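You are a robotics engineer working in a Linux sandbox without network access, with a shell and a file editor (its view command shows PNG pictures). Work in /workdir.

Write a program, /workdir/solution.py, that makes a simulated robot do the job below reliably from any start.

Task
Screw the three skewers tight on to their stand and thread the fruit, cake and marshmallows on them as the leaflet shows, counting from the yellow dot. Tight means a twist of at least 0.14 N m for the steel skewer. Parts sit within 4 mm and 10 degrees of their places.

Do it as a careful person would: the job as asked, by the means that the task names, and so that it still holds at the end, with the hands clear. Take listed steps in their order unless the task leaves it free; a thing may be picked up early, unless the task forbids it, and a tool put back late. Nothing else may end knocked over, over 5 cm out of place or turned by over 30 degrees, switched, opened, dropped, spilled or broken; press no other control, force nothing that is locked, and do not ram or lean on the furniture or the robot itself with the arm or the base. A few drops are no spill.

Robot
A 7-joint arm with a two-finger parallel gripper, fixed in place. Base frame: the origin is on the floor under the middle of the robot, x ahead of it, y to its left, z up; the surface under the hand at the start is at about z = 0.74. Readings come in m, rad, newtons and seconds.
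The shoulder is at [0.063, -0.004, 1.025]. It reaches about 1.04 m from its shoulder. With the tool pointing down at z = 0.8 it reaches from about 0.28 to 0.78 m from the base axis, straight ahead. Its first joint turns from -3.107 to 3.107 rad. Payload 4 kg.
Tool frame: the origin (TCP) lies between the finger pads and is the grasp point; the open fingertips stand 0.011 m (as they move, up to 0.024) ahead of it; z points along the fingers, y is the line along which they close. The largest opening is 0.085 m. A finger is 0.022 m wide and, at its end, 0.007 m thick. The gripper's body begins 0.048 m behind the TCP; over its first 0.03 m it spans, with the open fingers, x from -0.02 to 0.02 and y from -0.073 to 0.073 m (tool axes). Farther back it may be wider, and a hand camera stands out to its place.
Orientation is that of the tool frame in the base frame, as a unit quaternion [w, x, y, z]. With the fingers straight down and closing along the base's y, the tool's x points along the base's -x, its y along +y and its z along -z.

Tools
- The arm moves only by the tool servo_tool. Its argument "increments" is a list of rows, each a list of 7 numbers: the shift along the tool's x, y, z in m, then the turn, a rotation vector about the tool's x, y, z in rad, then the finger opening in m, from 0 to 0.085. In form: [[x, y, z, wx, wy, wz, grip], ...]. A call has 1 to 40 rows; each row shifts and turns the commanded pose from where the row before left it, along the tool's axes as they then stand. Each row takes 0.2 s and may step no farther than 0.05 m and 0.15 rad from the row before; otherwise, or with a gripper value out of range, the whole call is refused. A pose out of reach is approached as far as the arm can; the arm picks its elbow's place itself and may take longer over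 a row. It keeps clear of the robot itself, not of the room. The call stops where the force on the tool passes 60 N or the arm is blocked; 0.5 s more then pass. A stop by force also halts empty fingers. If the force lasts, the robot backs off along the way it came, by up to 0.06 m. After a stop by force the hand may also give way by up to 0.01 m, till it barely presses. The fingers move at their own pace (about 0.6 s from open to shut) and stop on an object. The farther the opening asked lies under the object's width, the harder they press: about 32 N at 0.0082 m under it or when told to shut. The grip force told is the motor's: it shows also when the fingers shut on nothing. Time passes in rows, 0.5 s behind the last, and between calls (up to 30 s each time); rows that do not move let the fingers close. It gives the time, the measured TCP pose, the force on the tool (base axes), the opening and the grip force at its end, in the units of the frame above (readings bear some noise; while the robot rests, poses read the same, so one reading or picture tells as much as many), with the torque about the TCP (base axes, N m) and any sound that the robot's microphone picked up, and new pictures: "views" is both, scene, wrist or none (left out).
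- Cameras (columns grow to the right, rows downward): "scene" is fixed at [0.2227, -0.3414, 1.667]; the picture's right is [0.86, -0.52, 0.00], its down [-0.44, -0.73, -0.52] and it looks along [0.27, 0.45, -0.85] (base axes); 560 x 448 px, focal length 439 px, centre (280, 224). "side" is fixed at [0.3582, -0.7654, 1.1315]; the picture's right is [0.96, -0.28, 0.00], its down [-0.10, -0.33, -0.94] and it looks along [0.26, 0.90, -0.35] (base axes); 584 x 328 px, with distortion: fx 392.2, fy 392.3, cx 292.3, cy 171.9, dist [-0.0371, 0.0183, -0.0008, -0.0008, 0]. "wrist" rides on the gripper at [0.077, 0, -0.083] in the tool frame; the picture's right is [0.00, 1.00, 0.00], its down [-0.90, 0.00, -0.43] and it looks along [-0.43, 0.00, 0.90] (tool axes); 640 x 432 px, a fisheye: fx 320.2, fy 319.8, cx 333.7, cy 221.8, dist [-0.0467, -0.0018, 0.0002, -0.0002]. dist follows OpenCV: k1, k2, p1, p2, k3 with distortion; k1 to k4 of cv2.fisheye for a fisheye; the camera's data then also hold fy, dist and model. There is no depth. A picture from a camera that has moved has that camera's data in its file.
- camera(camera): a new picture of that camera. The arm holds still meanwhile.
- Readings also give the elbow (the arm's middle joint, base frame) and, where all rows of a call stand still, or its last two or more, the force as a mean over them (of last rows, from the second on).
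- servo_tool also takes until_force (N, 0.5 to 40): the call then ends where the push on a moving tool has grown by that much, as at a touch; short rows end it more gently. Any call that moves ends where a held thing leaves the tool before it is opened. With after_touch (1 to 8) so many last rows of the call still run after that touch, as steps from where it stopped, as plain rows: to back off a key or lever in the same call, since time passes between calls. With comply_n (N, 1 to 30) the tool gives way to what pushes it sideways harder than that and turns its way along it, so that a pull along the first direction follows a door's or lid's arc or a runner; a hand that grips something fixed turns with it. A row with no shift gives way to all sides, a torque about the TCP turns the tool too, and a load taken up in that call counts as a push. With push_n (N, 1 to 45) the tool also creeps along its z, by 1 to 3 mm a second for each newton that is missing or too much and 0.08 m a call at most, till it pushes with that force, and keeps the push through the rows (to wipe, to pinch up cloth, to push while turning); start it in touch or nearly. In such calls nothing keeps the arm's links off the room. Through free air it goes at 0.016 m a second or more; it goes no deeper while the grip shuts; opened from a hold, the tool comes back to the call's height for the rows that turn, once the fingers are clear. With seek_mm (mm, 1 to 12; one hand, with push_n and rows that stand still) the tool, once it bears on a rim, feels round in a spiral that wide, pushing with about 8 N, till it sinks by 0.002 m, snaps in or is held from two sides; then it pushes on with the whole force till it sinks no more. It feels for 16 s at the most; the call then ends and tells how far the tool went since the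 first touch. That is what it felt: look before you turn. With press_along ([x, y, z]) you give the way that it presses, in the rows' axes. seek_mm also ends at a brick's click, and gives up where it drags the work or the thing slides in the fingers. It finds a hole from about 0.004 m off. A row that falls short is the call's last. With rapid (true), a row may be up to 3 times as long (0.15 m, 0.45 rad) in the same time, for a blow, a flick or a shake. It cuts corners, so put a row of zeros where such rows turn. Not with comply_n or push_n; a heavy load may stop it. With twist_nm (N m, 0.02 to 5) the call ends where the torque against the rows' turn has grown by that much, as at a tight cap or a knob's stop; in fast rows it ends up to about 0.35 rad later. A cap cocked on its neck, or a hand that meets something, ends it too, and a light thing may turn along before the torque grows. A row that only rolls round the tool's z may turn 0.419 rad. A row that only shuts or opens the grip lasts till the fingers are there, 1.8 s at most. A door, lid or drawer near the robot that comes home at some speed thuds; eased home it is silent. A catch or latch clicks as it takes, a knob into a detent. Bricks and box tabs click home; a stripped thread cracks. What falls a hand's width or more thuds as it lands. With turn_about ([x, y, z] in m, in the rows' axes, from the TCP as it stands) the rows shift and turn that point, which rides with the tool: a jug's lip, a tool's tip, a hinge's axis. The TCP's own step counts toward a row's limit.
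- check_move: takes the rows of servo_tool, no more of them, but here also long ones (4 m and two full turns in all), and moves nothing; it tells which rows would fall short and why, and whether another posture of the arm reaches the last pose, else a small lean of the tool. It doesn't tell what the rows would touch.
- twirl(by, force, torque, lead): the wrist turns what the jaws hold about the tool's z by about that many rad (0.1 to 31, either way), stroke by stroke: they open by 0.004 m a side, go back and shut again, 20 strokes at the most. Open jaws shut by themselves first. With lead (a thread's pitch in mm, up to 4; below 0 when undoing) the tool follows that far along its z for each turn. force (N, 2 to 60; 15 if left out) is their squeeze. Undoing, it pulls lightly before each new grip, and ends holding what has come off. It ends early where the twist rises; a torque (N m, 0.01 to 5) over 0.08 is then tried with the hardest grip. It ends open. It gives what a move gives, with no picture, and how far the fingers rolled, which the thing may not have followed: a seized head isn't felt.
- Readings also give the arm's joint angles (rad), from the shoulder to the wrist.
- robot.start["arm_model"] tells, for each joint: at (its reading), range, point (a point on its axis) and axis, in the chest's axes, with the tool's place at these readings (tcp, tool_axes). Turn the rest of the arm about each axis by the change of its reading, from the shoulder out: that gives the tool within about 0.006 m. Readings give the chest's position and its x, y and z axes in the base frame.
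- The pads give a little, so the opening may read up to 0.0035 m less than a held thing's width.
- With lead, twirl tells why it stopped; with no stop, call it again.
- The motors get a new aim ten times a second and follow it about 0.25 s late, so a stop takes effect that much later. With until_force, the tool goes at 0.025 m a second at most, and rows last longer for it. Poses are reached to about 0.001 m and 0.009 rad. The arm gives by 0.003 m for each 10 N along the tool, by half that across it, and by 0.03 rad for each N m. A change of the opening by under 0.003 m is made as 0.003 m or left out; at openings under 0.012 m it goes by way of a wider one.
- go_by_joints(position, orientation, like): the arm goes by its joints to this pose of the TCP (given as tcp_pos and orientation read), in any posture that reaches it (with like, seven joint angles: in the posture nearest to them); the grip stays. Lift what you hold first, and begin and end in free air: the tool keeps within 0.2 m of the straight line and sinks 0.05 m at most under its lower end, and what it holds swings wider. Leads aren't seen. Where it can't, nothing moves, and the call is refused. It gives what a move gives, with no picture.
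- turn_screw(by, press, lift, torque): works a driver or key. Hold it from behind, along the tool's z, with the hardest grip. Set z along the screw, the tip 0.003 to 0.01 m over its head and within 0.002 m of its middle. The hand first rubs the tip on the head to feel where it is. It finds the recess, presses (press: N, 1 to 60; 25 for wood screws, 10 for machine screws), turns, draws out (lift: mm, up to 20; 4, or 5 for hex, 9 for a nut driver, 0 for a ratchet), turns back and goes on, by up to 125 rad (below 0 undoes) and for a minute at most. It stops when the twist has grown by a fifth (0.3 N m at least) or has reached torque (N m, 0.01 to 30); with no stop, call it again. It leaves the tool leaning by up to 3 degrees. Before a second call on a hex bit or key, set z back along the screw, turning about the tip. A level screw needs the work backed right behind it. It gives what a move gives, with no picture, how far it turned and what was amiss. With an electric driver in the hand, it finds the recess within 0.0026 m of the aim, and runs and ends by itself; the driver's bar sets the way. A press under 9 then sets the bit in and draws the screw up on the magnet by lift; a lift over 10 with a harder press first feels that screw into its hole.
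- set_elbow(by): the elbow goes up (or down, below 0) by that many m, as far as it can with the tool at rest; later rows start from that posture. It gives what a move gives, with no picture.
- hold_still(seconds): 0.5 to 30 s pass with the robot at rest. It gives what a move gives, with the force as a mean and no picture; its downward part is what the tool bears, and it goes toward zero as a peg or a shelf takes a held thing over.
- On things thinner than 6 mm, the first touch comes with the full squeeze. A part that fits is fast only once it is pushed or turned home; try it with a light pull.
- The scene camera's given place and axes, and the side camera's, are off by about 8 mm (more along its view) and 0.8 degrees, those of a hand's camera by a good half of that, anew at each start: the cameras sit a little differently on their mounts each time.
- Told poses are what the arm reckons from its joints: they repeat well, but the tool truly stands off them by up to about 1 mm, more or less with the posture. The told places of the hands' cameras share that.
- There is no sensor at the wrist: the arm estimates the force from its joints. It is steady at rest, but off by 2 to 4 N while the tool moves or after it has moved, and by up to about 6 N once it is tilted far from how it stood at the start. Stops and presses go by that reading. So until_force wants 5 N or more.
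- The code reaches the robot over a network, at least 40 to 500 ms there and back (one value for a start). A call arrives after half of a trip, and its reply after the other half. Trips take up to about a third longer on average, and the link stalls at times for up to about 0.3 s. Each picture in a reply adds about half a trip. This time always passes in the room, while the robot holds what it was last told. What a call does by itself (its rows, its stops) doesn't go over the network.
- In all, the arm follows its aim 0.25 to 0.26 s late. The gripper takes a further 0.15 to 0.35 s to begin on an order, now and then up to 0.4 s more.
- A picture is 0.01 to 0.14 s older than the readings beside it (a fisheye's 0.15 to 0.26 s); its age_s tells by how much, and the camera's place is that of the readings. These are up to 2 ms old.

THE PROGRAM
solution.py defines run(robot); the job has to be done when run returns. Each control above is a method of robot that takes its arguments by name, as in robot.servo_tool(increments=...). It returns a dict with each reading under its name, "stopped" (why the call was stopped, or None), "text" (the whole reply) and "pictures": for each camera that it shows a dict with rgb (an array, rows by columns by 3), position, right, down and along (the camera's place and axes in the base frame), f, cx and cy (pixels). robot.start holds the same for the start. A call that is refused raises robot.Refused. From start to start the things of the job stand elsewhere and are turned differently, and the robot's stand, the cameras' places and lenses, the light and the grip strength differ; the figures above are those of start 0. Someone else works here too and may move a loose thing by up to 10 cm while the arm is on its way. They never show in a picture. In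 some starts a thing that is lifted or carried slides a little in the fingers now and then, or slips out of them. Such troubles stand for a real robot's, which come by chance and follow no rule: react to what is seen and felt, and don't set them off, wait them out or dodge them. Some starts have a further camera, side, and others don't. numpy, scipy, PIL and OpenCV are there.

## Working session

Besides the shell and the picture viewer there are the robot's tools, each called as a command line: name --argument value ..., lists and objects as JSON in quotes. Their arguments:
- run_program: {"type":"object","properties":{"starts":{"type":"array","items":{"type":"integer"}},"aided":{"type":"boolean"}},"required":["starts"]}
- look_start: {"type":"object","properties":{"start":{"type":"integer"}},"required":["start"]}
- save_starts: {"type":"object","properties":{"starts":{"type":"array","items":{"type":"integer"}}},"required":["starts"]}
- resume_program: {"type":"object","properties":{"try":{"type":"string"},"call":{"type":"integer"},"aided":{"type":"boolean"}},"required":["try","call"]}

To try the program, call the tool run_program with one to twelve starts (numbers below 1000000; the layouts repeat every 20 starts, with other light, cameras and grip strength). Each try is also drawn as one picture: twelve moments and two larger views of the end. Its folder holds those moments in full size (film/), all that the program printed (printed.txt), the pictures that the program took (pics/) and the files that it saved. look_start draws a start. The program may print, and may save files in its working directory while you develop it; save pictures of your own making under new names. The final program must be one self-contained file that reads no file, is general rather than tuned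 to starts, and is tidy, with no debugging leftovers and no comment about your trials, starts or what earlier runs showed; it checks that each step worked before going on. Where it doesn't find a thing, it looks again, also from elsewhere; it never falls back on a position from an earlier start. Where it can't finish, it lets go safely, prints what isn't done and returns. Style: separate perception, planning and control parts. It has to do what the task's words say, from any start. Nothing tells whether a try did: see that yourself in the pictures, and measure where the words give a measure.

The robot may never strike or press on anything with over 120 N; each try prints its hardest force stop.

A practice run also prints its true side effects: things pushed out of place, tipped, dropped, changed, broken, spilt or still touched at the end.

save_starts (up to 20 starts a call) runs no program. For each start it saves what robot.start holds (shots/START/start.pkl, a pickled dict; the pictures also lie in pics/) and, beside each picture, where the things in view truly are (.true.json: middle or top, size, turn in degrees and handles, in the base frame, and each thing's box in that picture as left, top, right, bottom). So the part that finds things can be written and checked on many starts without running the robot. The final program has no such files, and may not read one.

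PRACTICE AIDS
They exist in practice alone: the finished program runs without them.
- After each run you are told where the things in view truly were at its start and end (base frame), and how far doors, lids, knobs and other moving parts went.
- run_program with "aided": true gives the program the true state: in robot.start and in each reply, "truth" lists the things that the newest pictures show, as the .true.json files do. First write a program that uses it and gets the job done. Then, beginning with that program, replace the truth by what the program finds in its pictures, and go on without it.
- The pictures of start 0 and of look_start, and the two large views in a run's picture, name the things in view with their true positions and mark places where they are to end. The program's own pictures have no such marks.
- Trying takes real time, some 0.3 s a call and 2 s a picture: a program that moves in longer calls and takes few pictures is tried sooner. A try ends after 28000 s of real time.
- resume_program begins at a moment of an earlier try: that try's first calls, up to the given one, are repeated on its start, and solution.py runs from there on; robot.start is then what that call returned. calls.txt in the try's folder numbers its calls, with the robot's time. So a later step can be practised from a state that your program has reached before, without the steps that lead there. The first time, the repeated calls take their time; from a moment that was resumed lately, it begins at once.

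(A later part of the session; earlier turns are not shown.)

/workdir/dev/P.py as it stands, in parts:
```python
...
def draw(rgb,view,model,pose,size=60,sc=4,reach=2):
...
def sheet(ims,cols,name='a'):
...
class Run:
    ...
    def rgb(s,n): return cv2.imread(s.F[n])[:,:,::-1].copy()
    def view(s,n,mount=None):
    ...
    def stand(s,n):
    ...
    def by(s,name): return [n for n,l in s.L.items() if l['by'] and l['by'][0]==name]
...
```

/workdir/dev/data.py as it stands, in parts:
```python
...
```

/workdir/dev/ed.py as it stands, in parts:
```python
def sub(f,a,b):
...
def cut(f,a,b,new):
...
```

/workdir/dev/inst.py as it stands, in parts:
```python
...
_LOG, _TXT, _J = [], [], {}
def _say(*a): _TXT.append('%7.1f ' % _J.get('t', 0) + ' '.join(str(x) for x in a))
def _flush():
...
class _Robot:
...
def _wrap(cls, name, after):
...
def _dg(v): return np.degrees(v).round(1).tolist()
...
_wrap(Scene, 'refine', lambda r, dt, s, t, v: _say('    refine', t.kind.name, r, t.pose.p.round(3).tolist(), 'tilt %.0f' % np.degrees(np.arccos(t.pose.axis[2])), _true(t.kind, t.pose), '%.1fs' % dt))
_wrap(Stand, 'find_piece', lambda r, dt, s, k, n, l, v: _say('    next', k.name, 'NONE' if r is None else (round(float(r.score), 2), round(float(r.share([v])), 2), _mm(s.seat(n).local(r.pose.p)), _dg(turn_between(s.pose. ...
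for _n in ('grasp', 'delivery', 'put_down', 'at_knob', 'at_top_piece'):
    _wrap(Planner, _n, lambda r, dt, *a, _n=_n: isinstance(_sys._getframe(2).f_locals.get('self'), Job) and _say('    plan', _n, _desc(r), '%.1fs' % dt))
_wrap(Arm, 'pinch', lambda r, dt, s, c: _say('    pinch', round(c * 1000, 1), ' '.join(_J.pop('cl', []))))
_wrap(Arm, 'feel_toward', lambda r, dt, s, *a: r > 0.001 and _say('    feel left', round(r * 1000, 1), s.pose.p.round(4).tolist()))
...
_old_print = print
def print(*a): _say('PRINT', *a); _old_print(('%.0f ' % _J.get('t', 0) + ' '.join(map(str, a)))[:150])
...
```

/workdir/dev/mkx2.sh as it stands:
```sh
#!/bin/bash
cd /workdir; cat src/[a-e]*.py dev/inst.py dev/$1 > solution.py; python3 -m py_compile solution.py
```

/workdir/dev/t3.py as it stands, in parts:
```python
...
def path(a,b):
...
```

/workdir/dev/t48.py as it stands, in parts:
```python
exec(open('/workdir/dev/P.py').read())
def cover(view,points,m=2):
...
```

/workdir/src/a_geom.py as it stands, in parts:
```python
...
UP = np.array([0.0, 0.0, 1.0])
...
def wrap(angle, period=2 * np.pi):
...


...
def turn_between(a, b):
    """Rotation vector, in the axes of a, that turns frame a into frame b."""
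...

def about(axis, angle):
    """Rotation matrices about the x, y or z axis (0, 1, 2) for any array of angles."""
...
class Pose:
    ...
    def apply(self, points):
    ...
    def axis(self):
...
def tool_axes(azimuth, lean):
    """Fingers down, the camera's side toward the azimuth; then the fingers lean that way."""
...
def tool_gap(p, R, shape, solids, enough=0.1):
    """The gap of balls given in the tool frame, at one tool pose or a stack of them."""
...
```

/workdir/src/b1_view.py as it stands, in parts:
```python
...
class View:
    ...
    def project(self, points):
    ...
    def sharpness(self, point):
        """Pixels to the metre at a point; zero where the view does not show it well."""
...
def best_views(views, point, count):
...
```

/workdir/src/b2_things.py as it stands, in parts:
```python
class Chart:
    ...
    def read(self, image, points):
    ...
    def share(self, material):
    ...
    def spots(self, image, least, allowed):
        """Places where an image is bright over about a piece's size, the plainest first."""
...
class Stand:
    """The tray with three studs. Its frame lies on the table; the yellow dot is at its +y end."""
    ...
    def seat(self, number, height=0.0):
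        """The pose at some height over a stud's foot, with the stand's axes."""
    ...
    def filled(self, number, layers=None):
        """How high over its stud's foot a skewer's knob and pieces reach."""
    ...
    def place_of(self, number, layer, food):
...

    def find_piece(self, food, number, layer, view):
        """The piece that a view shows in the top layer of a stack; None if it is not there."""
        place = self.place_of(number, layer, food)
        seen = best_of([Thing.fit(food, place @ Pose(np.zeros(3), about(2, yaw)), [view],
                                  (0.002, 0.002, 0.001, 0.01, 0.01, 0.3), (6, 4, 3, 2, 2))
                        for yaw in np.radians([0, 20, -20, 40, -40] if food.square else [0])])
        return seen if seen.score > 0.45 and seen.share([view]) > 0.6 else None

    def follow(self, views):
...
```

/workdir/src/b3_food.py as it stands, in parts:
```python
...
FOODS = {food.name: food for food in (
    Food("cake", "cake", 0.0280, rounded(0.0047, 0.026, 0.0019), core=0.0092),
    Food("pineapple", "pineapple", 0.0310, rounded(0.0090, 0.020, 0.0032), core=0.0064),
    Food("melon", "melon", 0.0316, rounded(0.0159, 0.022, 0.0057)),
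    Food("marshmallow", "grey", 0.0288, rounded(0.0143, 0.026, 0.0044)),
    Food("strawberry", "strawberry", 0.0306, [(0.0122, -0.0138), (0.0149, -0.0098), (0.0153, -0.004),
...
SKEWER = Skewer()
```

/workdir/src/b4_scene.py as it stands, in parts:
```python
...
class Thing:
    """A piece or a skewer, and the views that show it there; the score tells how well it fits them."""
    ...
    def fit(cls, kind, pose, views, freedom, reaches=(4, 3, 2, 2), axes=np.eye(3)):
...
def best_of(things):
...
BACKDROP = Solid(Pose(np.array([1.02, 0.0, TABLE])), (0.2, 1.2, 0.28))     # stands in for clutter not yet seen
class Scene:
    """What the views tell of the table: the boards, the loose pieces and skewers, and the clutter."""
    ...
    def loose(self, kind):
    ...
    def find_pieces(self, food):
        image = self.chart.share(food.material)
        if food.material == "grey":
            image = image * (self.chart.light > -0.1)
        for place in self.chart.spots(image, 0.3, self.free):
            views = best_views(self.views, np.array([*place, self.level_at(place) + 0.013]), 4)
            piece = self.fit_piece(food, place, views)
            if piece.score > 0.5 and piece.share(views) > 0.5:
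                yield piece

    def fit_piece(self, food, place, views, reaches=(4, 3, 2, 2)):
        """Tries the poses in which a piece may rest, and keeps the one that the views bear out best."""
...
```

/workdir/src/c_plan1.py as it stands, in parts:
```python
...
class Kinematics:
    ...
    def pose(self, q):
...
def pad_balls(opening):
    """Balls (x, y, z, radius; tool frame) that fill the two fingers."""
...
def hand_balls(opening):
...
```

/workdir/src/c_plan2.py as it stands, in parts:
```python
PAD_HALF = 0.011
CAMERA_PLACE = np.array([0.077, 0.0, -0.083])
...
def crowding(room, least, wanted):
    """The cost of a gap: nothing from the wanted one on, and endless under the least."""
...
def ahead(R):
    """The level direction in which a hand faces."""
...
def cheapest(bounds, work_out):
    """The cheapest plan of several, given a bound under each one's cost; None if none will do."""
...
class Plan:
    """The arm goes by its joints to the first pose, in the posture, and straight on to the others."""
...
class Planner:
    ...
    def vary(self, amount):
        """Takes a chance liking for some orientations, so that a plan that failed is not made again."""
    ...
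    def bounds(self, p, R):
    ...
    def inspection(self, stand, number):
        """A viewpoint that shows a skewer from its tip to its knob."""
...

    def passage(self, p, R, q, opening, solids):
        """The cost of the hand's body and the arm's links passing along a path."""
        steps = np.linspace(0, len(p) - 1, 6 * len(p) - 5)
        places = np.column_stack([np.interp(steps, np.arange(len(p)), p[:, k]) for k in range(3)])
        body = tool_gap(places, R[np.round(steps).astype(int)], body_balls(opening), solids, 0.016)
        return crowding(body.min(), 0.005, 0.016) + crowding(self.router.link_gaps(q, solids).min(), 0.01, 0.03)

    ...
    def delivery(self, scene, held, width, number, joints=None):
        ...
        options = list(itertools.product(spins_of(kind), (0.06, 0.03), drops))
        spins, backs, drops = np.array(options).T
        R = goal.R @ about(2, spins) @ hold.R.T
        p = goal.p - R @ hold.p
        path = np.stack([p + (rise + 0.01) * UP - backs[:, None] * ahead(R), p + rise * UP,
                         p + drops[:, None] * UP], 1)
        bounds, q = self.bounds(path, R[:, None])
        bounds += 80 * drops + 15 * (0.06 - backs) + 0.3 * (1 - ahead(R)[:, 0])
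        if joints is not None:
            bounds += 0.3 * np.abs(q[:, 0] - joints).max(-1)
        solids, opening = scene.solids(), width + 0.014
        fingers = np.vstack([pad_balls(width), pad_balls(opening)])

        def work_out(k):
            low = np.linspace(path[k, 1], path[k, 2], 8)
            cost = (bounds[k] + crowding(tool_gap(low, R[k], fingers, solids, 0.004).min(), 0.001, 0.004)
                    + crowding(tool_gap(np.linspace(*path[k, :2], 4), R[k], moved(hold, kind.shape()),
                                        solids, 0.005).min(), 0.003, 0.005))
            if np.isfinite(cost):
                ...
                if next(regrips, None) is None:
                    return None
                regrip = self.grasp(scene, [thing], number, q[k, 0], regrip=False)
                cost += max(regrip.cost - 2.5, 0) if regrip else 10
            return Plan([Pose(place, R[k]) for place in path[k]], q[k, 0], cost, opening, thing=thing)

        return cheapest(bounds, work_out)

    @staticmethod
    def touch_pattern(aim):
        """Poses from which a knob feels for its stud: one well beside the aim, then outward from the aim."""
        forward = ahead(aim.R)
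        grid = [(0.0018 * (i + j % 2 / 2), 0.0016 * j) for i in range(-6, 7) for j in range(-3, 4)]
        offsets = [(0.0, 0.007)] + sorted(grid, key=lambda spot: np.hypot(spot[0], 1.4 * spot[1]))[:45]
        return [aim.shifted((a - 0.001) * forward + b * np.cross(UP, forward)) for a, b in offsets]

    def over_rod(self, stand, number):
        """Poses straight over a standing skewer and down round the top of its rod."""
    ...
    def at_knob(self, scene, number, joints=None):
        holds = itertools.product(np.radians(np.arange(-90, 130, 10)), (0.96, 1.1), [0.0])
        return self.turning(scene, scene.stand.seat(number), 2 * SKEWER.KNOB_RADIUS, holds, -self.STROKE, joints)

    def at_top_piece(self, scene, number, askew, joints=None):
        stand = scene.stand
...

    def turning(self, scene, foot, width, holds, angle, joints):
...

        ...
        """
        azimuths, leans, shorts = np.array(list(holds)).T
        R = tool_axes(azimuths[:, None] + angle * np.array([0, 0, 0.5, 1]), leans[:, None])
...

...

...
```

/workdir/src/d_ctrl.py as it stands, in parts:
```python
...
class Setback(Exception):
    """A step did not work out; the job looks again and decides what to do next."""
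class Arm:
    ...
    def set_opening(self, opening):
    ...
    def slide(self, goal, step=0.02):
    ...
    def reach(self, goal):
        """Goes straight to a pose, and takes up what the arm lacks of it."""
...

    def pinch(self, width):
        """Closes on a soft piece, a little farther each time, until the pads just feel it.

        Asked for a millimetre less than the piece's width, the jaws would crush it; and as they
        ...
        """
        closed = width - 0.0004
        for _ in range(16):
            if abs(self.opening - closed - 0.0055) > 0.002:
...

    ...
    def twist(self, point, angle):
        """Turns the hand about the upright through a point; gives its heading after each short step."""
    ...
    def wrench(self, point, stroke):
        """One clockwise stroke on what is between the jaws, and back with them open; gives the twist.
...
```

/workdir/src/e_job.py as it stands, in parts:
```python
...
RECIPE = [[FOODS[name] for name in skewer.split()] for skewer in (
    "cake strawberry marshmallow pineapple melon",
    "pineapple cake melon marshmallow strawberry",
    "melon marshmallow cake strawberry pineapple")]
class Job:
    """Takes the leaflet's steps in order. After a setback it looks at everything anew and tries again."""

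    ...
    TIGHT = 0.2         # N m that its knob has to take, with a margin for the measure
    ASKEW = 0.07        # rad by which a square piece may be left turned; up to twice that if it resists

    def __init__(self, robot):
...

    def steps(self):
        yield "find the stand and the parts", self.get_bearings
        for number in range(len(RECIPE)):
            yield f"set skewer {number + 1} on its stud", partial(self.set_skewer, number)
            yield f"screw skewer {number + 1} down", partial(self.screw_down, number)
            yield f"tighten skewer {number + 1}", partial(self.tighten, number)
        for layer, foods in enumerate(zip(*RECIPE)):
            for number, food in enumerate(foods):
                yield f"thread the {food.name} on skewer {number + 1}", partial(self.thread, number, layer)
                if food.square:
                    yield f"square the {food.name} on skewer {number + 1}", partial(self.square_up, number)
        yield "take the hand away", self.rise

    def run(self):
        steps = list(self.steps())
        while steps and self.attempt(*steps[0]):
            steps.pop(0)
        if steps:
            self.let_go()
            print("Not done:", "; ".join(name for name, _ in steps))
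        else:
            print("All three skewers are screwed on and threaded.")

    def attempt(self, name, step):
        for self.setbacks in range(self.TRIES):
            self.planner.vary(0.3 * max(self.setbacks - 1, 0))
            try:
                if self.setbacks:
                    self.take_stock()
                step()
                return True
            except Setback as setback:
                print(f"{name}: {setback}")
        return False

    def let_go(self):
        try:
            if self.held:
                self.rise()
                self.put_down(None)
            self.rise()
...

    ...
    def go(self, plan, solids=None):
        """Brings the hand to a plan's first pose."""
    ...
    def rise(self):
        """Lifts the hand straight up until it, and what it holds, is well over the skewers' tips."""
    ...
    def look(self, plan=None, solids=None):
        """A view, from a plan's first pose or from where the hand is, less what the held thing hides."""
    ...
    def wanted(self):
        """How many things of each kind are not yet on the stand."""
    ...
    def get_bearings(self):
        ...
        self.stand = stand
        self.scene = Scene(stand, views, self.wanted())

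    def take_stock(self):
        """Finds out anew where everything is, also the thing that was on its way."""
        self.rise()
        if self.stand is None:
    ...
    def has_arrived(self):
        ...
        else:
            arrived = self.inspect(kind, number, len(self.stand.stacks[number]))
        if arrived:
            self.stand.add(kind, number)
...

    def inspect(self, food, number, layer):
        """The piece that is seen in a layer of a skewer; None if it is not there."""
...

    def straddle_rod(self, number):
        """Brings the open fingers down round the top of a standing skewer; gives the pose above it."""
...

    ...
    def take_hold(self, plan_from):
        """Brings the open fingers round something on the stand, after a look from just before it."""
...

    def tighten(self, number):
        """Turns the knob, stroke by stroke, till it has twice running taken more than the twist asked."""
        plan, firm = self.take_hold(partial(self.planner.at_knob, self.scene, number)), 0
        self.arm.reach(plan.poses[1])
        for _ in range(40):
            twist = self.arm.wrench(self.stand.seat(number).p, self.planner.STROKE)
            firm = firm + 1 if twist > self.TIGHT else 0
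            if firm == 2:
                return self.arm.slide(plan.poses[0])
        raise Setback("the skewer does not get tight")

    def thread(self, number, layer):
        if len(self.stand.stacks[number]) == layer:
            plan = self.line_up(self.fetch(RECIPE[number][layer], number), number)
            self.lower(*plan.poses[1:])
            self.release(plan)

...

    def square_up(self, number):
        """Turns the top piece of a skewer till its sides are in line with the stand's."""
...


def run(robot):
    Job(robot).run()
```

```bash
cd /workdir && cat runs/02[67]_*/dev.txt | grep "  call" | sed -e 's/^.*\] \[[^]]*\] //' -e 's/[0-9.]\+/N/g' | cut -c1-100 | sort | uniq -c | sort -rn | head -20; grep -h "PRINT" runs/02[67]_*/dev.txt | cut -c9-120 | sort | uniq -c | sort -rn
```

```text
    186 stopped in row N: the force on the tool changed by as much as was asked; the commanded pose now lies
     81 fingers rolled: N | strokes: N
      3 fingers rolled: N | strokes: N | stopped: it turns too hard, or the strokes slip, at about N N m
      2 heard: thud
     12 PRINT All three skewers are screwed on and threaded.
      8 PRINT square the pineapple on skewer 2: no pose for the hand is both clear and within reach
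      8 PRINT square the cake on skewer 2: no pose for the hand is both clear and within reach
      2 PRINT thread the strawberry on skewer 2: things are no longer where they were seen
      1 PRINT tighten skewer 2: the skewer does not get tight
      1 PRINT thread the pineapple on skewer 3: no pineapple is in sight
      1 PRINT thread the melon on skewer 1: the melon is not between the fingers
      1 PRINT Not done: square the pineapple on skewer 2; thread the melon on skewer 3; thread the strawberry on skewer 
      1 PRINT Not done: square the cake on skewer 2; thread the marshmallow on skewer 3; thread the marshmallow on skewe
```

```bash
cd /workdir && grep -H -B6 -A3 "thud" runs/02[67]_*/dev.txt | sed -e 's#runs/##' -e 's#/dev.txt##' | cut -c1-190; grep -H -B8 -A6 "no pineapple is" runs/027_start43/dev.txt | cut -c28-200; grep -n "scene " runs/027_start43/dev.txt | cut -c1-150
```

```text
026_start21- 1213.0     plan delivery az-1 lean50 roll-0 cost 0.7 op41 at [0.574, -0.18, 0.827] 0.0s
026_start21- 1219.6   pic 658 see_held<line_up<thread
026_start21- 1219.6     hand marshmallow ('d', [0.5, 0.1, 0.4], [0.0, 0.1, 0.2], 0.98, [('err', [-0.3, -1.4, 1.1], 'yaw', -63.0, 'tilt', 0)], 'tilt 0') f 0.9 0.0s
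026_start21- 1221.2     feel left 1.2 [0.5741, -0.1806, 0.9337]
026_start21- 1222.3   pic 661 lower<thread
026_start21- 1222.3     hand marshmallow ('d', [0.1, -0.2, 0.1], [0.6, -0.1, -0.9], 0.94, [('err', [-0.2, -1.5, 0.5], 'yaw', -63.0, 'tilt', 2)], 'tilt 0') f 1.4 0.0s
026_start21: 1226.3   call 662 servo_tool lower<thread [0.5745, -0.1801, 0.8572] [-0.2, 1.1, -1.4] heard: thud
026_start21- 1227.4   pic 664 lower<thread
026_start21- 1227.4     hand marshmallow ('d', [-4.4, 0.5, -4.4], [0.6, 0.9, 0.8], 0.34, [], 'tilt 1') f 0.0 0.2s
026_start21- 1234.4   pic 670 inspect<has_arrived<release<thread
--
026_start27- 1063.8     stand d [0.9, -0.3] 0.0 0.92
026_start27- 1063.8     plan delivery az-13 lean50 roll1 cost 0.6 op44 at [0.576, 0.132, 0.83] 0.0s
026_start27- 1067.2   pic 543 see_held<line_up<thread
026_start27- 1067.2     hand strawberry ('d', [-0.2, 0.1, -0.2], [0.2, -0.3, -0.2], 1.12, [('err', [0.8, -0.4, 1.1], 'yaw', -2.0, 'tilt', 1)], 'tilt 0') f 1.3 0.0s
026_start27- 1070.0   pic 546 lower<thread
026_start27- 1070.0     hand strawberry ('d', [0.3, -0.4, 0.2], [0.2, -0.2, -0.2], 1.14, [('err', [0.2, 0.3, 1.1], 'yaw', -2.0, 'tilt', 1)], 'tilt 0') f 0.6 0.0s
026_start27: 1073.8   call 547 servo_tool lower<thread [0.577, 0.1317, 0.8599] [1.9, -0.2, 1.7] heard: thud
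026_start27- 1073.8     feel left 1.0 [0.577, 0.1317, 0.8599]
026_start27- 1074.9   pic 549 lower<thread
026_start27- 1074.9     hand strawberry NONE f 0.1 0.2s
917.9     plan delivery az1 lean10 roll-0 cost 0.2 op44 at [0.582, 0.05, 0.9] 0.0s
921.7   pic 1112 see_held<line_up<thread
921.7     hand strawberry ('d', [0.2, 0.2, 0.1], [0.1, 0.2, -0.1], 1.09, [('err', [-0.6, -1.2, 0.1], 'yaw', -169.0, 'tilt', 0)], 'tilt 0') f 1.0 0.0s
924.7   pic 1115 lower<thread
924.7     hand strawberry ('d', [-0.2, -0.2, -0.2], [0.1, 0.2, -0.1], 1.09, [('err', [-0.2, -1.0, 0.1], 'yaw', -169.0, 'tilt', 0)], 'tilt 1') f 1.1 0.0s
938.0   pic 1122 inspect<has_arrived<release<thread
938.0     next strawberry (1.05, 0.95, [0.0, 0.6, 127.8], [0.0, -0.0, 0.4], [('err', [-0.6, -0.4, -0.2], 'yaw', -168.0, 'tilt', 0)])
938.0 STEP thread the pineapple on skewer 3
938.0 PRINT thread the pineapple on skewer 3: no pineapple is in sight
949.7   pic 1127 overview<take_stock
953.7   pic 1130 overview<take_stock
958.3   pic 1133 overview<take_stock
962.4   pic 1136 overview<take_stock
966.3   pic 1139 overview<take_stock
970.0   pic 1142 overview<take_stock
16:   77.8     scene {'pine': (2, 3)} 2 boards 4.7s
491: 1977.2     scene {} 2 boards 0.9s
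```

```bash
cd /workdir && cat > dev/t50.py <<'E'
exec(open('/workdir/dev/P.py').read())
r=Run('027_start43')
ns=r.by('overview')[:8]; V=[r.view(n) for n in ns]
n1=[n for n,l in r.L.items() if l['things']][0]; st=r.stand(n1)
T={tuple(np.round(t['centre'],3)) for n in ns for t in r.L[n]['truth'] if t['name'][:4]=='pine'}; print(T)
sc=Scene(st,V,{SKEWER:3,**{f:3 for f in FOODS.values()}})
print([(t.pose.p.round(3).tolist(),round(t.score,2)) for t in sc.loose(FOODS['pineapple'])])
food=FOODS['pineapple']
for place in sc.chart.spots(sc.chart.share('pineapple'),0.3,sc.free):
    views=best_views(V,np.array([*place,0.755]),4); p=sc.fit_piece(food,place,views); print(place.round(3),len(views),round(p.score,2),p.share(views),p.pose.p.round(3))
ims=[]
for t in T:
    print(t,'free',sc.chart.read(sc.free.astype(np.float32),np.array([t])),'clut',sc.chart.read(sc.clutter.field,np.array([t])),[round(v.sharpness(np.array(t))) for v in V])
    for v in sorted(V,key=lambda v:-np.linalg.norm(v.project(np.array(t))-v.centre))[-4:]:
        ims.append(draw(r.rgb(ns[V.index(v)]),v,food,Pose(np.array(t)),60,3))
sheet(ims,4)
E
python3 dev/t50.py; sed -n 1,58p src/b2_things.py
```

```text
{(np.float64(0.535), np.float64(-0.38), np.float64(0.75)), (np.float64(0.712), np.float64(-0.087), np.float64(0.75)), (np.float64(0.789), np.float64(-0.182), np.float64(0.75))}
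[([0.711, -0.088, 0.75], np.float64(1.11)), ([0.788, -0.183, 0.75], np.float64(1.05))]
[ 0.716 -0.082] 4 1.11 0.9875 [ 0.711 -0.088  0.75 ]
[ 0.79  -0.176] 4 1.05 0.9125 [ 0.788 -0.183  0.75 ]
[ 0.544 -0.378] 4 0.39 0.9833333333333334 [ 0.536 -0.379  0.752]
[0.556 0.156] 4 0.18 0.2375 [0.554 0.156 0.771]
[ 0.52 -0.38] 3 0.42 0.4833333333333334 [ 0.522 -0.379  0.755]
(np.float64(0.535), np.float64(-0.38), np.float64(0.75)) free [1.] clut [0.34886244] [0, 0, 750, 847, 806, 0, 0, 0]
(np.float64(0.712), np.float64(-0.087), np.float64(0.75)) free [1.] clut [0.11098521] [0, 618, 0, 555, 628, 870, 717, 497]
(np.float64(0.789), np.float64(-0.182), np.float64(0.75)) free [1.] clut [0.14578734] [0, 524, 0, 573, 696, 865, 624, 0]
class Chart:
    """The table seen from straight above: for each material, the share of views that show it."""

    CELL, CORNER, SHAPE = 0.002, np.array([0.28, -0.9]), (380, 900)

    def __init__(self, views, level):
        cells = np.indices(self.SHAPE).transpose(1, 2, 0)
        self.points = points = np.dstack([self.place(cells), np.full(self.SHAPE, level)])
        self.votes = np.zeros((len(PALETTE), *self.SHAPE), np.float32)
        self.light = np.zeros(self.SHAPE, np.float32)
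        for view in views:
            pixels = view.project(points).astype(np.float32)
            height = view.pose.p[2] - level
            steep = height / np.linalg.norm(points - view.pose.p, axis=-1)
            weight = view.read(view.open, pixels) * (steep > 0.55) * steep ** 10 / height ** 2
            materials = cv2.remap(view.materials, pixels, None, cv2.INTER_NEAREST)
            self.votes += weight * (materials == np.arange(len(PALETTE))[:, None, None])
            self.light += weight * view.read(view.colours[..., 2], pixels)
        total = self.votes.sum(0)
        self.votes /= total + 1e-9
        self.light /= total + 1e-9
        self.seen = total > 0
        self.on_table = np.zeros(self.SHAPE, np.uint8)
        table = cv2.findNonZero(self.thick(self.share("table") > 0.7, 0.04).astype(np.uint8))
        if table is not None:
            cv2.fillConvexPoly(self.on_table, cv2.convexHull(table), 1)

    def place(self, cells):
        return self.CORNER + self.CELL * np.asarray(cells)

    def read(self, image, points):
        cells = (np.asarray(points)[..., :2] - self.CORNER) / self.CELL
        return ndimage.map_coordinates(image, np.moveaxis(cells, -1, 0), order=1, output=np.float32)

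    def share(self, material):
        return self.votes[list(PALETTE).index(material)]

    def disc(self, width):
        return cv2.getStructuringElement(cv2.MORPH_ELLIPSE, (int(width / self.CELL) | 1,) * 2)

    def thick(self, mask, thinnest):
        return cv2.morphologyEx(mask.astype(np.uint8), cv2.MORPH_OPEN, self.disc(thinnest)) > 0

    def patches(self, mask, thinnest):
        """The places (n, 2) of each connected patch of a mask, once its thin parts are gone."""
        labels, count = ndimage.label(self.thick(mask, thinnest))
        return [self.place(np.argwhere(labels == k + 1)) for k in range(count)]

    def spots(self, image, least, allowed):
        """Places where an image is bright over about a piece's size, the plainest first."""
        inner, outer = (cv2.filter2D(image, -1, disc / disc.sum())
                        for disc in (self.disc(0.022), self.disc(0.064)))
        merit = (inner - outer) * allowed
        cells, found = np.indices(self.SHAPE).transpose(1, 2, 0), []
        while merit.max() > least and len(found) < 12:
            best = np.unravel_index(np.argmax(merit), self.SHAPE)
            merit[np.linalg.norm(cells - best, axis=-1) < 0.024 / self.CELL] = 0
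            found.append(self.place(best))
```

View /workdir/v/a.png

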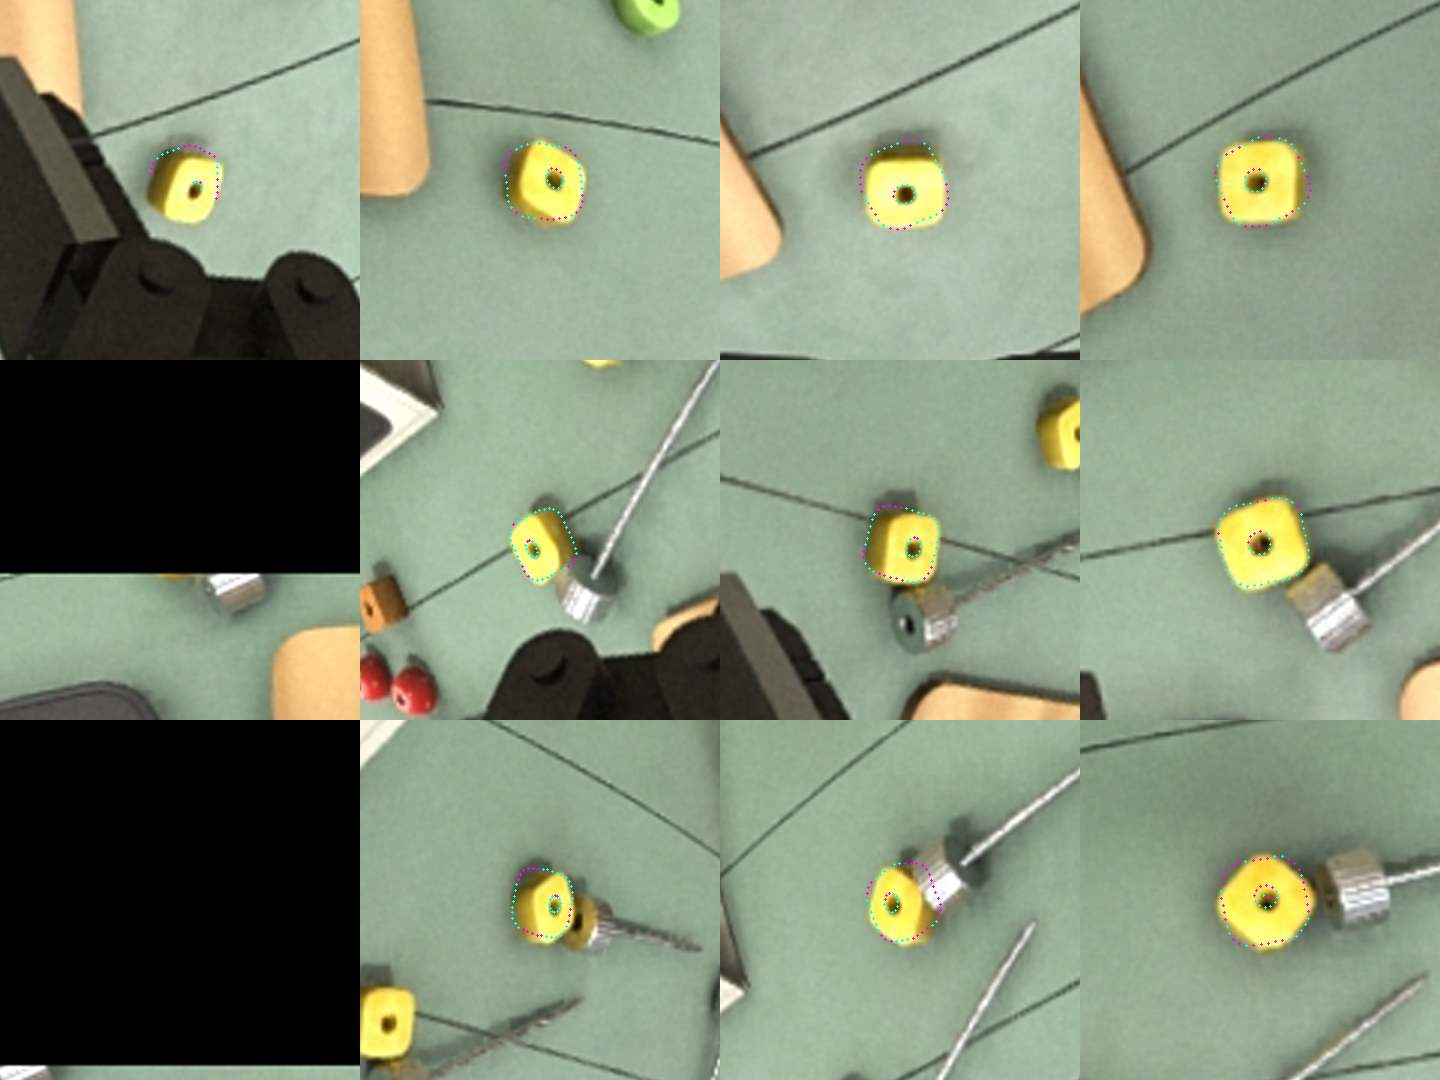

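```bash
cd /workdir && cat dev/ed.py && cp -r src /tmp/src_027 && cat > /tmp/p1.py <<'E'
exec(open('/workdir/dev/ed.py').read())
sub('src/b1_view.py','''    @staticmethod
    def lens_circle''','''    def cover(self, points):
        """Marks the pixels that a convex body covers."""
        hull = cv2.convexHull(self.project(points).round().astype(np.int32))
        cv2.polylines(cv2.fillConvexPoly(self.open, hull, 0), [hull], True, 0, 4)

    @staticmethod
    def lens_circle''')
sub('src/b2_things.py','''    def find_piece(self, food, number, layer, view):
        """The piece that a view shows in the top layer of a stack; None if it is not there."""
        place = self.place_of(number, layer, food)
        seen = best_of([Thing.fit(food, place @ Pose(np.zeros(3), about(2, yaw)), [view],
                                  (0.002, 0.002, 0.001, 0.01, 0.01, 0.3), (6, 4, 3, 2, 2))
                        for yaw in np.radians([0, 20, -20, 40, -40] if food.square else [0])])
        return seen if seen.score > 0.45 and seen.share([view]) > 0.6 else None
''','''    def fit_piece(self, food, number, layer, view):
        place = self.place_of(number, layer, food)
        return best_of([Thing.fit(food, place @ Pose(np.zeros(3), about(2, yaw)), [view],
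                                  (0.002, 0.002, 0.001, 0.01, 0.01, 0.3), (6, 4, 3, 2, 2))
                        for yaw in np.radians([0, 15, -15, 30, -30, 45] if food.square else [0])])

    def shows_on_top(self, food, number, view):
        """Tells whether a view shows a new piece on top of a stack."""
        seen = self.fit_piece(food, number, len(self.stacks[number]), view)
        return seen.score > 0.45 and seen.share([view]) > 0.6

    def turn_of(self, number, layer, view):
        """By how much a square piece is out of line with the stand; None if a view does not show it."""
        for level, food in list(enumerate(self.stacks[number]))[layer:][::-1]:
            seen = self.fit_piece(food, number, level, view)
            view.cover(seen.pose.apply(food.points))
        return wrap(turn_between(self.pose.R, seen.pose.R)[2], np.pi / 2) if seen.score > 0.4 else None
''')
sub('src/b4_scene.py','''            piece = self.fit_piece(food, place, views)
            if piece.score > 0.5''','''            piece = self.fit_piece(food, place, views)
            if piece.score < 0.8:
                piece = best_of([piece, self.fit_piece(food, piece.pose.p[:2], views, (6, 4, 3, 2, 2))])
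            if piece.score > 0.5''')
sub('src/c_plan2.py','''    def passage(self''','''    def side_view(self, scene, number, layer):
        """A viewpoint that shows the sides of a piece in a stack, under those above it."""
        azimuths, leans, backs = np.array(list(itertools.product(
            np.linspace(-1, 1, 21), (0.7, 0.85), (0.12, 0.15)))).T
        R = tool_axes(azimuths, leans)
        p = (scene.stand.seat(number, scene.stand.filled(number, layer) + 0.012).p
             + backs[:, None] * (UP - ahead(R)) - R @ CAMERA_PLACE)
        costs, q = self.bounds(p[:, None], R[:, None])
        costs += 20 * backs + np.abs(azimuths)
        costs += crowding(tool_gap(p, R, hand_balls(self.PEEK), scene.solids(), 0.03), 0.012, 0.03)
        return cheapest(costs, lambda k: Plan([Pose(p[k], R[k])], q[k, 0], costs[k]))

    def passage(self''')
sub('src/c_plan2.py','''        return self.turning(scene, scene.stand.seat(number), 2 * SKEWER.KNOB_RADIUS, holds, -self.STROKE, joints)
''','''        return self.turning(scene, scene.stand.seat(number), 2 * SKEWER.KNOB_RADIUS, holds, [], -self.STROKE, joints)
''')
cut('src/c_plan2.py','    def at_top_piece','        azimuths, leans, shorts = ','''    def at_piece(self, scene, number, layer, askew, joints=None):
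        """Poses that turn a square piece of a stack into line, with the pads short of wider ones above it."""
        stand, food = scene.stand, scene.stand.stacks[number][layer]
        azimuths = np.arctan2(stand.pose.R[1, 0], stand.pose.R[0, 0]) + askew + np.pi / 2 * np.arange(4)
        holds = [(azimuth, lean, short) for azimuth, lean, short in itertools.product(
                     azimuths, np.radians(np.arange(20, 70, 2.5)), np.arange(0, 0.025, 0.002))
                 if short < 0.003 + min(2 * PAD_HALF * np.cos(lean), (food.height - 0.007) / np.tan(lean))]
        wider = [solid for level, other in enumerate(stand.stacks[number])
                 if level > layer and other.width > food.width + 0.002
                 for solid in other.solids(stand.place_of(number, level, other))]
        return self.turning(scene, stand.seat(number, stand.filled(number, layer)), food.width,
                            holds, wider, -askew, joints)

    def turning(self, scene, foot, width, holds, spared, angle, joints):
        """Poses before a thing on the stand, round it, and round it once it is turned by an angle.

        Each hold is an azimuth, a lean, and how far the pads' low corners stay short of the thing's axis.
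        Closed on the thing, the pads stay clear of the spared solids.
        """
''')
sub('src/c_plan2.py','''        if joints is not None:
            bounds += np.abs(q[:, 0] - joints).max(-1)
        opening, solids = width + 0.015''','''        bounds += crowding(tool_gap(path[:, 1], R[:, 1], pad_balls(width), spared, 0.004), 0.002, 0.004)
        if joints is not None:
            bounds += np.abs(q[:, 0] - joints).max(-1)
        opening, solids = width + 0.015''')
sub('src/d_ctrl.py','''    def pinch(self, width):
        """Closes on a soft piece, a little farther each time, until the pads just feel it.
''','''    def pinch(self, width, doubt=0.0):
        """Closes on a soft piece, which may be wider by the doubt, in steps until the pads just feel it.
''')
sub('src/d_ctrl.py','''        closed = width - 0.0004
        for _ in range(16):''','''        closed = width + doubt - 0.0004
        for _ in range(16 + int(doubt / 0.0003)):''')
f='src/e_job.py'
sub(f,'''    ASKEW = 0.07        # rad by which a square piece may be left turned; up to twice that if it resists
''','''    ASKEW = 0.145       # rad by which a square piece may be left turned if it resists
''')
cut(f,'    def steps(self):','    def let_go(self):','''    def steps(self):
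        """Each step's name, what does it, and whether the later ones rest on it."""
        yield "find the stand and the parts", self.get_bearings, True
        for number in range(len(RECIPE)):
            yield f"set skewer {number + 1} on its stud", partial(self.set_skewer, number), True
            yield f"screw skewer {number + 1} down", partial(self.screw_down, number), True
            yield f"tighten skewer {number + 1}", partial(self.tighten, number), True
        squares = {}
        for layer, foods in enumerate(zip(*RECIPE)):
            for number, food in enumerate(foods):
                piece = f"the {food.name} on skewer {number + 1}"
                yield f"thread {piece}", partial(self.thread, number, layer), True
                if food.square:
                    squares[piece] = partial(self.square_up, number, layer)
                    yield f"square {piece}", partial(squares[piece], 0.07), False
        for piece, square_up in squares.items():    # later pieces may have turned it
            yield f"square {piece}", partial(square_up, 0.115), False
        yield "take the hand away", self.rise, True

    def run(self):
        done = {name: False for name, *_ in self.steps()}
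        for name, step, needed in self.steps():
            done[name] = self.attempt(name, step)
            if needed and not done[name]:
                break
        if all(done.values()):
            print("All three skewers are screwed on and threaded.")
        else:
            print("Not done:", "; ".join(name for name in done if not done[name]))

    def attempt(self, name, step):
        for self.setbacks in range(self.TRIES):
            self.planner.vary(0.3 * max(self.setbacks - 1, 0))
            try:
                if self.setbacks:
                    self.take_stock()
                step()
                return True
            except Setback as setback:
                print(f"{name}: {setback}")
        self.let_go()
        return False

''')
sub(f,'''        self.scene = Scene(stand, views, self.wanted())

''','''        self.scene = Scene(stand, views, self.wanted())
        if len(self.scene.things) < sum(self.wanted().values()) and self.setbacks < 2:
            raise Setback("not all parts are in sight")

''')
sub(f,'''            arrived = self.inspect(kind, number, len(self.stand.stacks[number]))
''','''            arrived = self.stand.shows_on_top(kind, number, self.look(self.planner.inspection(self.stand, number)))
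''')
cut(f,'    def inspect(self, food','    def straddle_rod','')
cut(f,'    def tighten(self, number):','    def thread(self','''    def tighten(self, number):
        """Turns the knob, stroke by stroke, till it has twice taken more than the twist asked."""
        firm = 0
        for _ in range(8):
            plan = self.take_hold(partial(self.planner.at_knob, self.scene, number))
            for _ in range(5):
                if firm < 2:
                    self.arm.reach(plan.poses[1])
                    firm += self.arm.wrench(self.stand.seat(number).p, self.planner.STROKE) > self.TIGHT
            self.arm.slide(plan.poses[0])
            if firm == 2:
                return
        raise Setback("the skewer does not get tight")

''')
cut(f,'    def square_up(self','\n\ndef run(robot)','''    def square_up(self, number, layer, allowed):
        """Turns a square piece till its sides are in line with the stand's, within the angle allowed."""
        arm, stack = self.arm, self.stand.stacks[number]
        for turns in range(5):
            self.go(self.planner.side_view(self.scene, number, layer))
            askew = self.stand.turn_of(number, layer, self.look())
            if askew is None:
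                raise Setback(f"the {stack[layer].name} is not seen in its place")
            if abs(askew) < min(allowed + 0.015 * (turns + self.setbacks), self.ASKEW):
                return
            askew = np.clip(askew, -0.25, 0.25)
            plan = self.take_hold(partial(self.planner.at_piece, self.scene, number, layer, askew))
            try:
                arm.reach(plan.poses[1])
                arm.pinch(plan.width, 0.004 if stack[layer + 1:] else 0.0)
                arm.twist(self.stand.seat(number).p, -askew)
            finally:
                arm.set_opening(plan.opening)
            arm.slide(plan.poses[1])
            arm.slide(plan.poses[0])
        raise Setback(f"the {stack[layer].name} stays askew")
''')
E
python3 /tmp/p1.py && tail -32 src/e_job.py
```

```text
def sub(f,a,b):
    s=open(f).read(); assert s.count(a)==1,(f,a,s.count(a)); open(f,'w').write(s.replace(a,b))
def cut(f,a,b,new):
    s=open(f).read(); i=s.index(a); j=s.index(b,i) if b else len(s); open(f,'w').write(s[:i]+new+s[j:])
            raise Setback("the skewer's tip missed the hole")
        if seen and self.arm.pose.p[2] > down.p[2] + 0.04:
            self.arm.feel_toward(down.shifted(0.03 * UP))
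            seen = self.find_held(self.eye.look())
        if seen and not slid(seen) and self.arm.feel_toward(down) > 0.005:
            raise Setback("the piece sticks on the skewer")

    def square_up(self, number, layer, allowed):
        """Turns a square piece till its sides are in line with the stand's, within the angle allowed."""
        arm, stack = self.arm, self.stand.stacks[number]
        for turns in range(5):
            self.go(self.planner.side_view(self.scene, number, layer))
            askew = self.stand.turn_of(number, layer, self.look())
            if askew is None:
                raise Setback(f"the {stack[layer].name} is not seen in its place")
            if abs(askew) < min(allowed + 0.015 * (turns + self.setbacks), self.ASKEW):
                return
            askew = np.clip(askew, -0.25, 0.25)
            plan = self.take_hold(partial(self.planner.at_piece, self.scene, number, layer, askew))
            try:
                arm.reach(plan.poses[1])
                arm.pinch(plan.width, 0.004 if stack[layer + 1:] else 0.0)
                arm.twist(self.stand.seat(number).p, -askew)
            finally:
                arm.set_opening(plan.opening)
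            arm.slide(plan.poses[1])
            arm.slide(plan.poses[0])
        raise Setback(f"the {stack[layer].name} stays askew")


def run(robot):
    Job(robot).run()
```

```bash
cd /workdir; cat > dev/t44.py <<'E'
import sys; sys.argv.append('x'); exec(open('/workdir/dev/t43.py').read())
import time
def mk(y,k,layers,full):
    sc=Scene.__new__(Scene); st=sc.stand=Stand(Pose(np.array([0.585,y,0.74]))); sc.level=0.74; sc.boards=[]; sc.things=[]; sc.clutter=BACKDROP
    st.bare[:]=False; st.stacks=[list(RECIPE[j][:5 if full else layers+(j<=k)]) for j in range(3)]; return sc
t0=time.time()
for full in (0,1):
  for y in (-0.1,-0.05,0,0.05,0.1,0.15,0.2):
    row=[]
    for k in range(3):
        for layer,f in enumerate(RECIPE[k]):
            if f.square:
                sc=mk(y,k,layer,full); cs=[]; v=PL.side_view(sc,k,layer)
                for a in (-0.25,0.12,0.25):
                    p=PL.at_piece(sc,k,layer,a); cs.append('--' if p is None else '%.0f/%.0f'%(p.cost,np.degrees(np.arccos(-p.poses[1].R[2,2]))))
                row.append('S%d.%d v%s '%(k+1,layer,'--' if v is None else '%.0f'%np.degrees(np.arctan2(*ahead(v.poses[0].R)[1::-1])))+','.join(cs))
    print(y,' | '.join(row))
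print(time.time()-t0)
E
python3 dev/t44.py
```

```text
-0.1 S1.0 v34 2/55,1/55,1/55 | S1.3 v34 1/25,1/40,1/43 | S2.0 v23 4/28,4/25,2/48 | S2.1 v23 1/38,1/40,1/45 | S3.2 v11 1/43,0/50,0/55 | S3.4 v11 1/45,0/55,0/55
-0.05 S1.0 v-34 2/50,1/55,1/55 | S1.3 v-34 1/43,1/40,1/25 | S2.0 v29 4/30,4/25,4/25 | S2.1 v29 1/38,1/38,1/40 | S3.2 v17 1/40,1/45,1/48 | S3.4 v17 1/43,1/48,1/50
0 S1.0 v-29 3/48,1/55,1/55 | S1.3 v-23 1/45,1/40,1/25 | S2.0 v-34 4/30,4/23,4/30 | S2.1 v-34 1/38,1/35,1/38 | S3.2 v29 1/40,1/40,1/43 | S3.4 v23 1/28,1/45,1/48
0.05 S1.0 v-23 1/50,1/55,1/58 | S1.3 v-17 1/50,1/42,1/43 | S2.0 v-29 4/25,4/25,4/30 | S2.1 v-29 1/40,1/35,1/38 | S3.2 v34 1/40,1/38,1/40 | S3.4 v29 1/28,1/42,1/45
0.1 S1.0 v-11 0/55,1/50,1/53 | S1.3 v-11 0/55,1/45,1/43 | S2.0 v-23 2/48,3/25,4/28 | S2.1 v-23 1/45,1/38,1/38 | S3.2 v-34 1/40,1/38,1/40 | S3.4 v-34 1/28,1/30,1/28
0.15 S1.0 v-6 0/55,1/48,3/45 | S1.3 v0 0/55,0/50,0/48 | S2.0 v-17 0/50,3/28,4/25 | S2.1 v-17 1/50,1/40,1/38 | S3.2 v-29 1/43,1/38,1/40 | S3.4 v-23 1/48,1/42,1/28
0.2 S1.0 v0 0/55,0/55,1/50 | S1.3 v0 1/55,0/55,0/53 | S2.0 v-11 0/55,3/45,3/28 | S2.1 v-11 0/55,1/42,1/43 | S3.2 v-23 1/48,1/40,1/40 | S3.4 v-17 1/50,1/42,1/43
-0.1 S1.0 v34 3/58,3/58,3/58 | S1.3 v34 1/43,1/40,1/55 | S2.0 v23 7/40,4/42,3/43 | S2.1 v23 4/35,3/38,3/43 | S3.2 v11 3/40,2/50,2/53 | S3.4 v11 1/45,0/55,0/55
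-0.05 S1.0 v-34 4/45,3/58,3/58 | S1.3 v-34 1/43,1/40,1/55 | S2.0 v29 7/40,6/40,5/40 | S2.1 v29 4/35,3/35,4/38 | S3.2 v17 3/58,3/42,3/45 | S3.4 v17 1/43,1/48,1/50
0 S1.0 v-29 4/43,3/58,3/58 | S1.3 v-23 1/45,1/40,1/55 | S2.0 v-34 6/40,8/40,6/40 | S2.1 v-34 4/38,4/35,4/38 | S3.2 v29 3/58,3/38,3/43 | S3.4 v23 1/28,1/45,1/48
0.05 S1.0 v-23 3/45,3/58,3/58 | S1.3 v-17 1/50,1/42,1/55 | S2.0 v-29 4/43,8/40,7/40 | S2.1 v-29 4/38,3/35,4/35 | S3.2 v34 3/58,3/50,3/38 | S3.4 v29 1/28,1/42,1/45
0.1 S1.0 v-11 2/53,3/48,3/50 | S1.3 v-11 0/55,1/45,1/48 | S2.0 v-23 2/45,7/40,7/40 | S2.1 v-23 3/43,3/35,4/35 | S3.2 v-34 3/58,3/58,3/53 | S3.4 v-34 1/28,1/30,1/28
0.15 S1.0 v-6 2/58,3/42,3/43 | S1.3 v0 0/55,0/50,1/48 | S2.0 v-17 1/53,5/40,5/40 | S2.1 v-17 3/45,3/38,4/38 | S3.2 v-29 3/58,3/58,3/53 | S3.4 v-23 1/48,1/42,1/28
0.2 S1.0 v0 2/58,2/53,2/45 | S1.3 v0 1/55,0/55,1/53 | S2.0 v-11 1/68,3/45,4/40 | S2.1 v-11 2/58,3/40,3/38 | S3.2 v-23 3/58,3/58,3/58 | S3.4 v-17 1/50,1/42,1/43
65.43888306617737
```

```bash
cd /workdir && python3 - <<'E'
exec(open('/workdir/dev/ed.py').read())
f='dev/inst.py'
cut(f,"_wrap(Stand, 'find_piece'","for _n in ('grasp'","""_wrap(Stand, 'shows_on_top', lambda r, dt, s, k, n, v: _say('    next', k.name, r))
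def _tyaw(s, n, l):
    c = s.place_of(n, l, s.stacks[n][l]).p; sy = np.degrees(np.arctan2(s.pose.R[1, 0], s.pose.R[0, 0]))
    return [round((t['yaw'] - sy + 45) % 90 - 45, 1) for t in _J.get('truth') or [] if np.linalg.norm(t['centre'] - c) < 0.008 and t['name'][:4] in ('cake', 'pine')]
_wrap(Stand, 'turn_of', lambda r, dt, s, n, l, v: _say('    turn', n, l, len(s.stacks[n]), r if r is None else _dg(r), 'true', [float(x) for x in _tyaw(s, n, l)]))
""")
sub(f,"'at_top_piece'","'at_piece'")
sub(f,"lambda r, dt, s, c: _say('    pinch'","lambda r, dt, s, c, *a: _say('    pinch'")
E
cat > dev/x6.py <<'E'
def _at_any(self, scene, number, layer, askew, angle, joints=None):
    stand, food = scene.stand, scene.stand.stacks[number][layer]
    azimuths = np.arctan2(stand.pose.R[1, 0], stand.pose.R[0, 0]) + askew + np.pi / 2 * np.arange(4)
    holds = [(azimuth, lean, short) for azimuth, lean, short in itertools.product(azimuths, np.radians(np.arange(20, 70, 2.5)), np.arange(0, 0.025, 0.002))
             if short < 0.003 + min(2 * PAD_HALF * np.cos(lean), (food.height - 0.007) / np.tan(lean))]
    wider = [solid for level, other in enumerate(stand.stacks[number]) if level > layer and other.width > food.width + 0.002
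             for solid in other.solids(stand.place_of(number, level, other))]
    return self.turning(scene, stand.seat(number, stand.filled(number, layer)), food.width, holds, wider, angle, joints)
def run(robot):
    _J['job'] = j = Job(_Robot(robot)); A = j.arm; rng = np.random.default_rng(int(abs(robot.start['tcp_pos'][1]) * 1e4))
    try:
        j.run()
        squares = [(n, l) for l in range(5) for n in range(3) if RECIPE[n][l].square]
        for rnd in range(2):
            _say('ROUND', rnd)
            for k in rng.permutation(6)[:3]:
                n, l = squares[k]; angle = rng.choice([-1, 1]) * rng.uniform(0.2, 0.4)
                try:
                    j.go(j.planner.side_view(j.scene, n, l)); now = j.stand.turn_of(n, l, j.look()) or 0.0
                    _say('DISTURB', n, l, _dg(angle))
                    plan = j.take_hold(partial(_at_any, j.planner, j.scene, n, l, now, angle))
                    A.reach(plan.poses[1]); A.pinch(plan.width, 0.004 if l < 4 else 0.0); A.twist(j.stand.seat(n).p, angle); A.set_opening(plan.opening)
                    A.slide(Pose(A.pose.p - 0.07 * A.pose.axis, A.pose.R))
                except Setback as e:
                    _say('DISTURB failed', e); j.rise()
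            for n, l in squares:
                j.attempt('final %d %d' % (n, l), partial(j.square_up, n, l, 0.115))
        j.rise()
    except Exception: _say(_tb.format_exc()); _old_print(_tb.format_exc()[-700:])
    finally: _flush()
E
dev/mkx2.sh x6.py; sed -n 1,30p dev/t15.py; cat dev/par.sh
```

```text
exec(open('/workdir/dev/P.py').read())
import time
ims=[]
for s in ([int(a) for a in sys.argv[1:]] or STARTS):
    L,T,V,st=calibrated(s); t0=time.time(); sc=Scene(st,V[:8],{k:3 for k in [SKEWER,*FOODS.values()]}); dt=time.time()-t0
    print('start',s,'t',round(dt,1),len(sc.things),'boards',[(np.array(b.half[:2])*2000).round().tolist() for b in sc.boards],'skewers',[round(float(t.score),2) for t in sc.things if t.kind is SKEWER])
    used=set(); ch=sc.clutter.chart; im=np.dstack([ch.share('table')*120,ch.share('table')*120+60*sc.free,(sc.clutter.field<0)*200+ch.share('board')*100]); ims.append(np.ascontiguousarray(im[::-2,::-2]).clip(0,255).astype(np.uint8))
    for t in T:
        k=kind(t); c=np.array(t['centre']); cand=[x for x in sc.things if x.kind.name==k]
        mid=lambda x:x.pose.apply(0.081*UP) if k=='skewer' else x.pose.p
        x=min(cand,key=lambda x:np.linalg.norm(mid(x)-c)) if cand else None
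        if x is None or np.linalg.norm(mid(x)-c)>0.02: print('   MISSED',k,c,t['tilt']); continue
        used.add(id(x)); tilt=np.degrees(np.arccos(x.pose.axis[2])); e=(mid(x)-c)*1000
        dt=abs(tilt-t['tilt']); dt=dt if k in('strawberry','skewer') else min(dt,abs(180-tilt-t['tilt']))
        dy=np.degrees(wrap(np.arctan2(x.pose.R[1,0],x.pose.R[0,0])-np.radians(t['yaw']),np.pi/2)) if k in('cake','pineapple') and t['tilt']<10 else 0
        if np.abs(e).max()>2.5 or dt>8 or abs(dy)>5 or x.score<0.8 or t['tilt']>10: print('  ',k,c,e.round(1),'tilt',round(tilt),t['tilt'],'dyaw',round(dy),'score',round(x.score,2))
    for x in sc.things:
        if id(x) not in used and x.kind is not SKEWER: print('   EXTRA',x.kind.name,x.pose.p.round(3),round(x.score,2))
sheet(ims,4)
#!/bin/bash
# par.sh script args... : halves the arguments over two processes
cd /workdir/dev; s=$1; shift; n=$(( ($#+1)/2 )); export OMP_NUM_THREADS=1 OPENBLAS_NUM_THREADS=1
python3 $s "${@:1:$n}" > /tmp/o1 2>&1 & python3 $s "${@:$((n+1))}" > /tmp/o2 2>&1; wait; cat /tmp/o1 /tmp/o2
```

```bash
cd /workdir && dev/par.sh t15.py 0 1 2 3 4 6 7 8 10 11 13 18 | grep "start\|MISS\|EXTRA" | cut -c1-60; python3 dev/t50.py | sed -n 2p
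```

```text
start 0 t 5.8 18 boards [[134.0, 202.0], [194.0, 204.0]] ske
start 1 t 6.6 18 boards [[134.0, 204.0], [194.0, 202.0]] ske
start 2 t 4.6 18 boards [[134.0, 204.0], [194.0, 201.0]] ske
start 3 t 6.9 18 boards [[194.0, 205.0], [134.0, 204.0]] ske
start 4 t 7.1 18 boards [[136.0, 202.0], [192.0, 200.0]] ske
start 6 t 5.1 18 boards [[135.0, 202.0], [196.0, 201.0]] ske
start 7 t 4.5 18 boards [[132.0, 202.0], [194.0, 202.0]] ske
start 8 t 4.5 18 boards [[134.0, 202.0], [194.0, 202.0]] ske
start 10 t 5.3 18 boards [[194.0, 202.0], [135.0, 202.0]] sk
start 11 t 5.1 18 boards [[136.0, 205.0], [194.0, 204.0]] sk
start 13 t 4.4 18 boards [[132.0, 202.0], [194.0, 202.0]] sk
start 18 t 4.4 18 boards [[134.0, 202.0], [194.0, 201.0]] sk
[([0.535, -0.38, 0.75], np.float64(1.13)), ([0.711, -0.088, 0.75], np.float64(1.11)), ([0.788, -0.183, 0.75], np.float64(1.05))]
```

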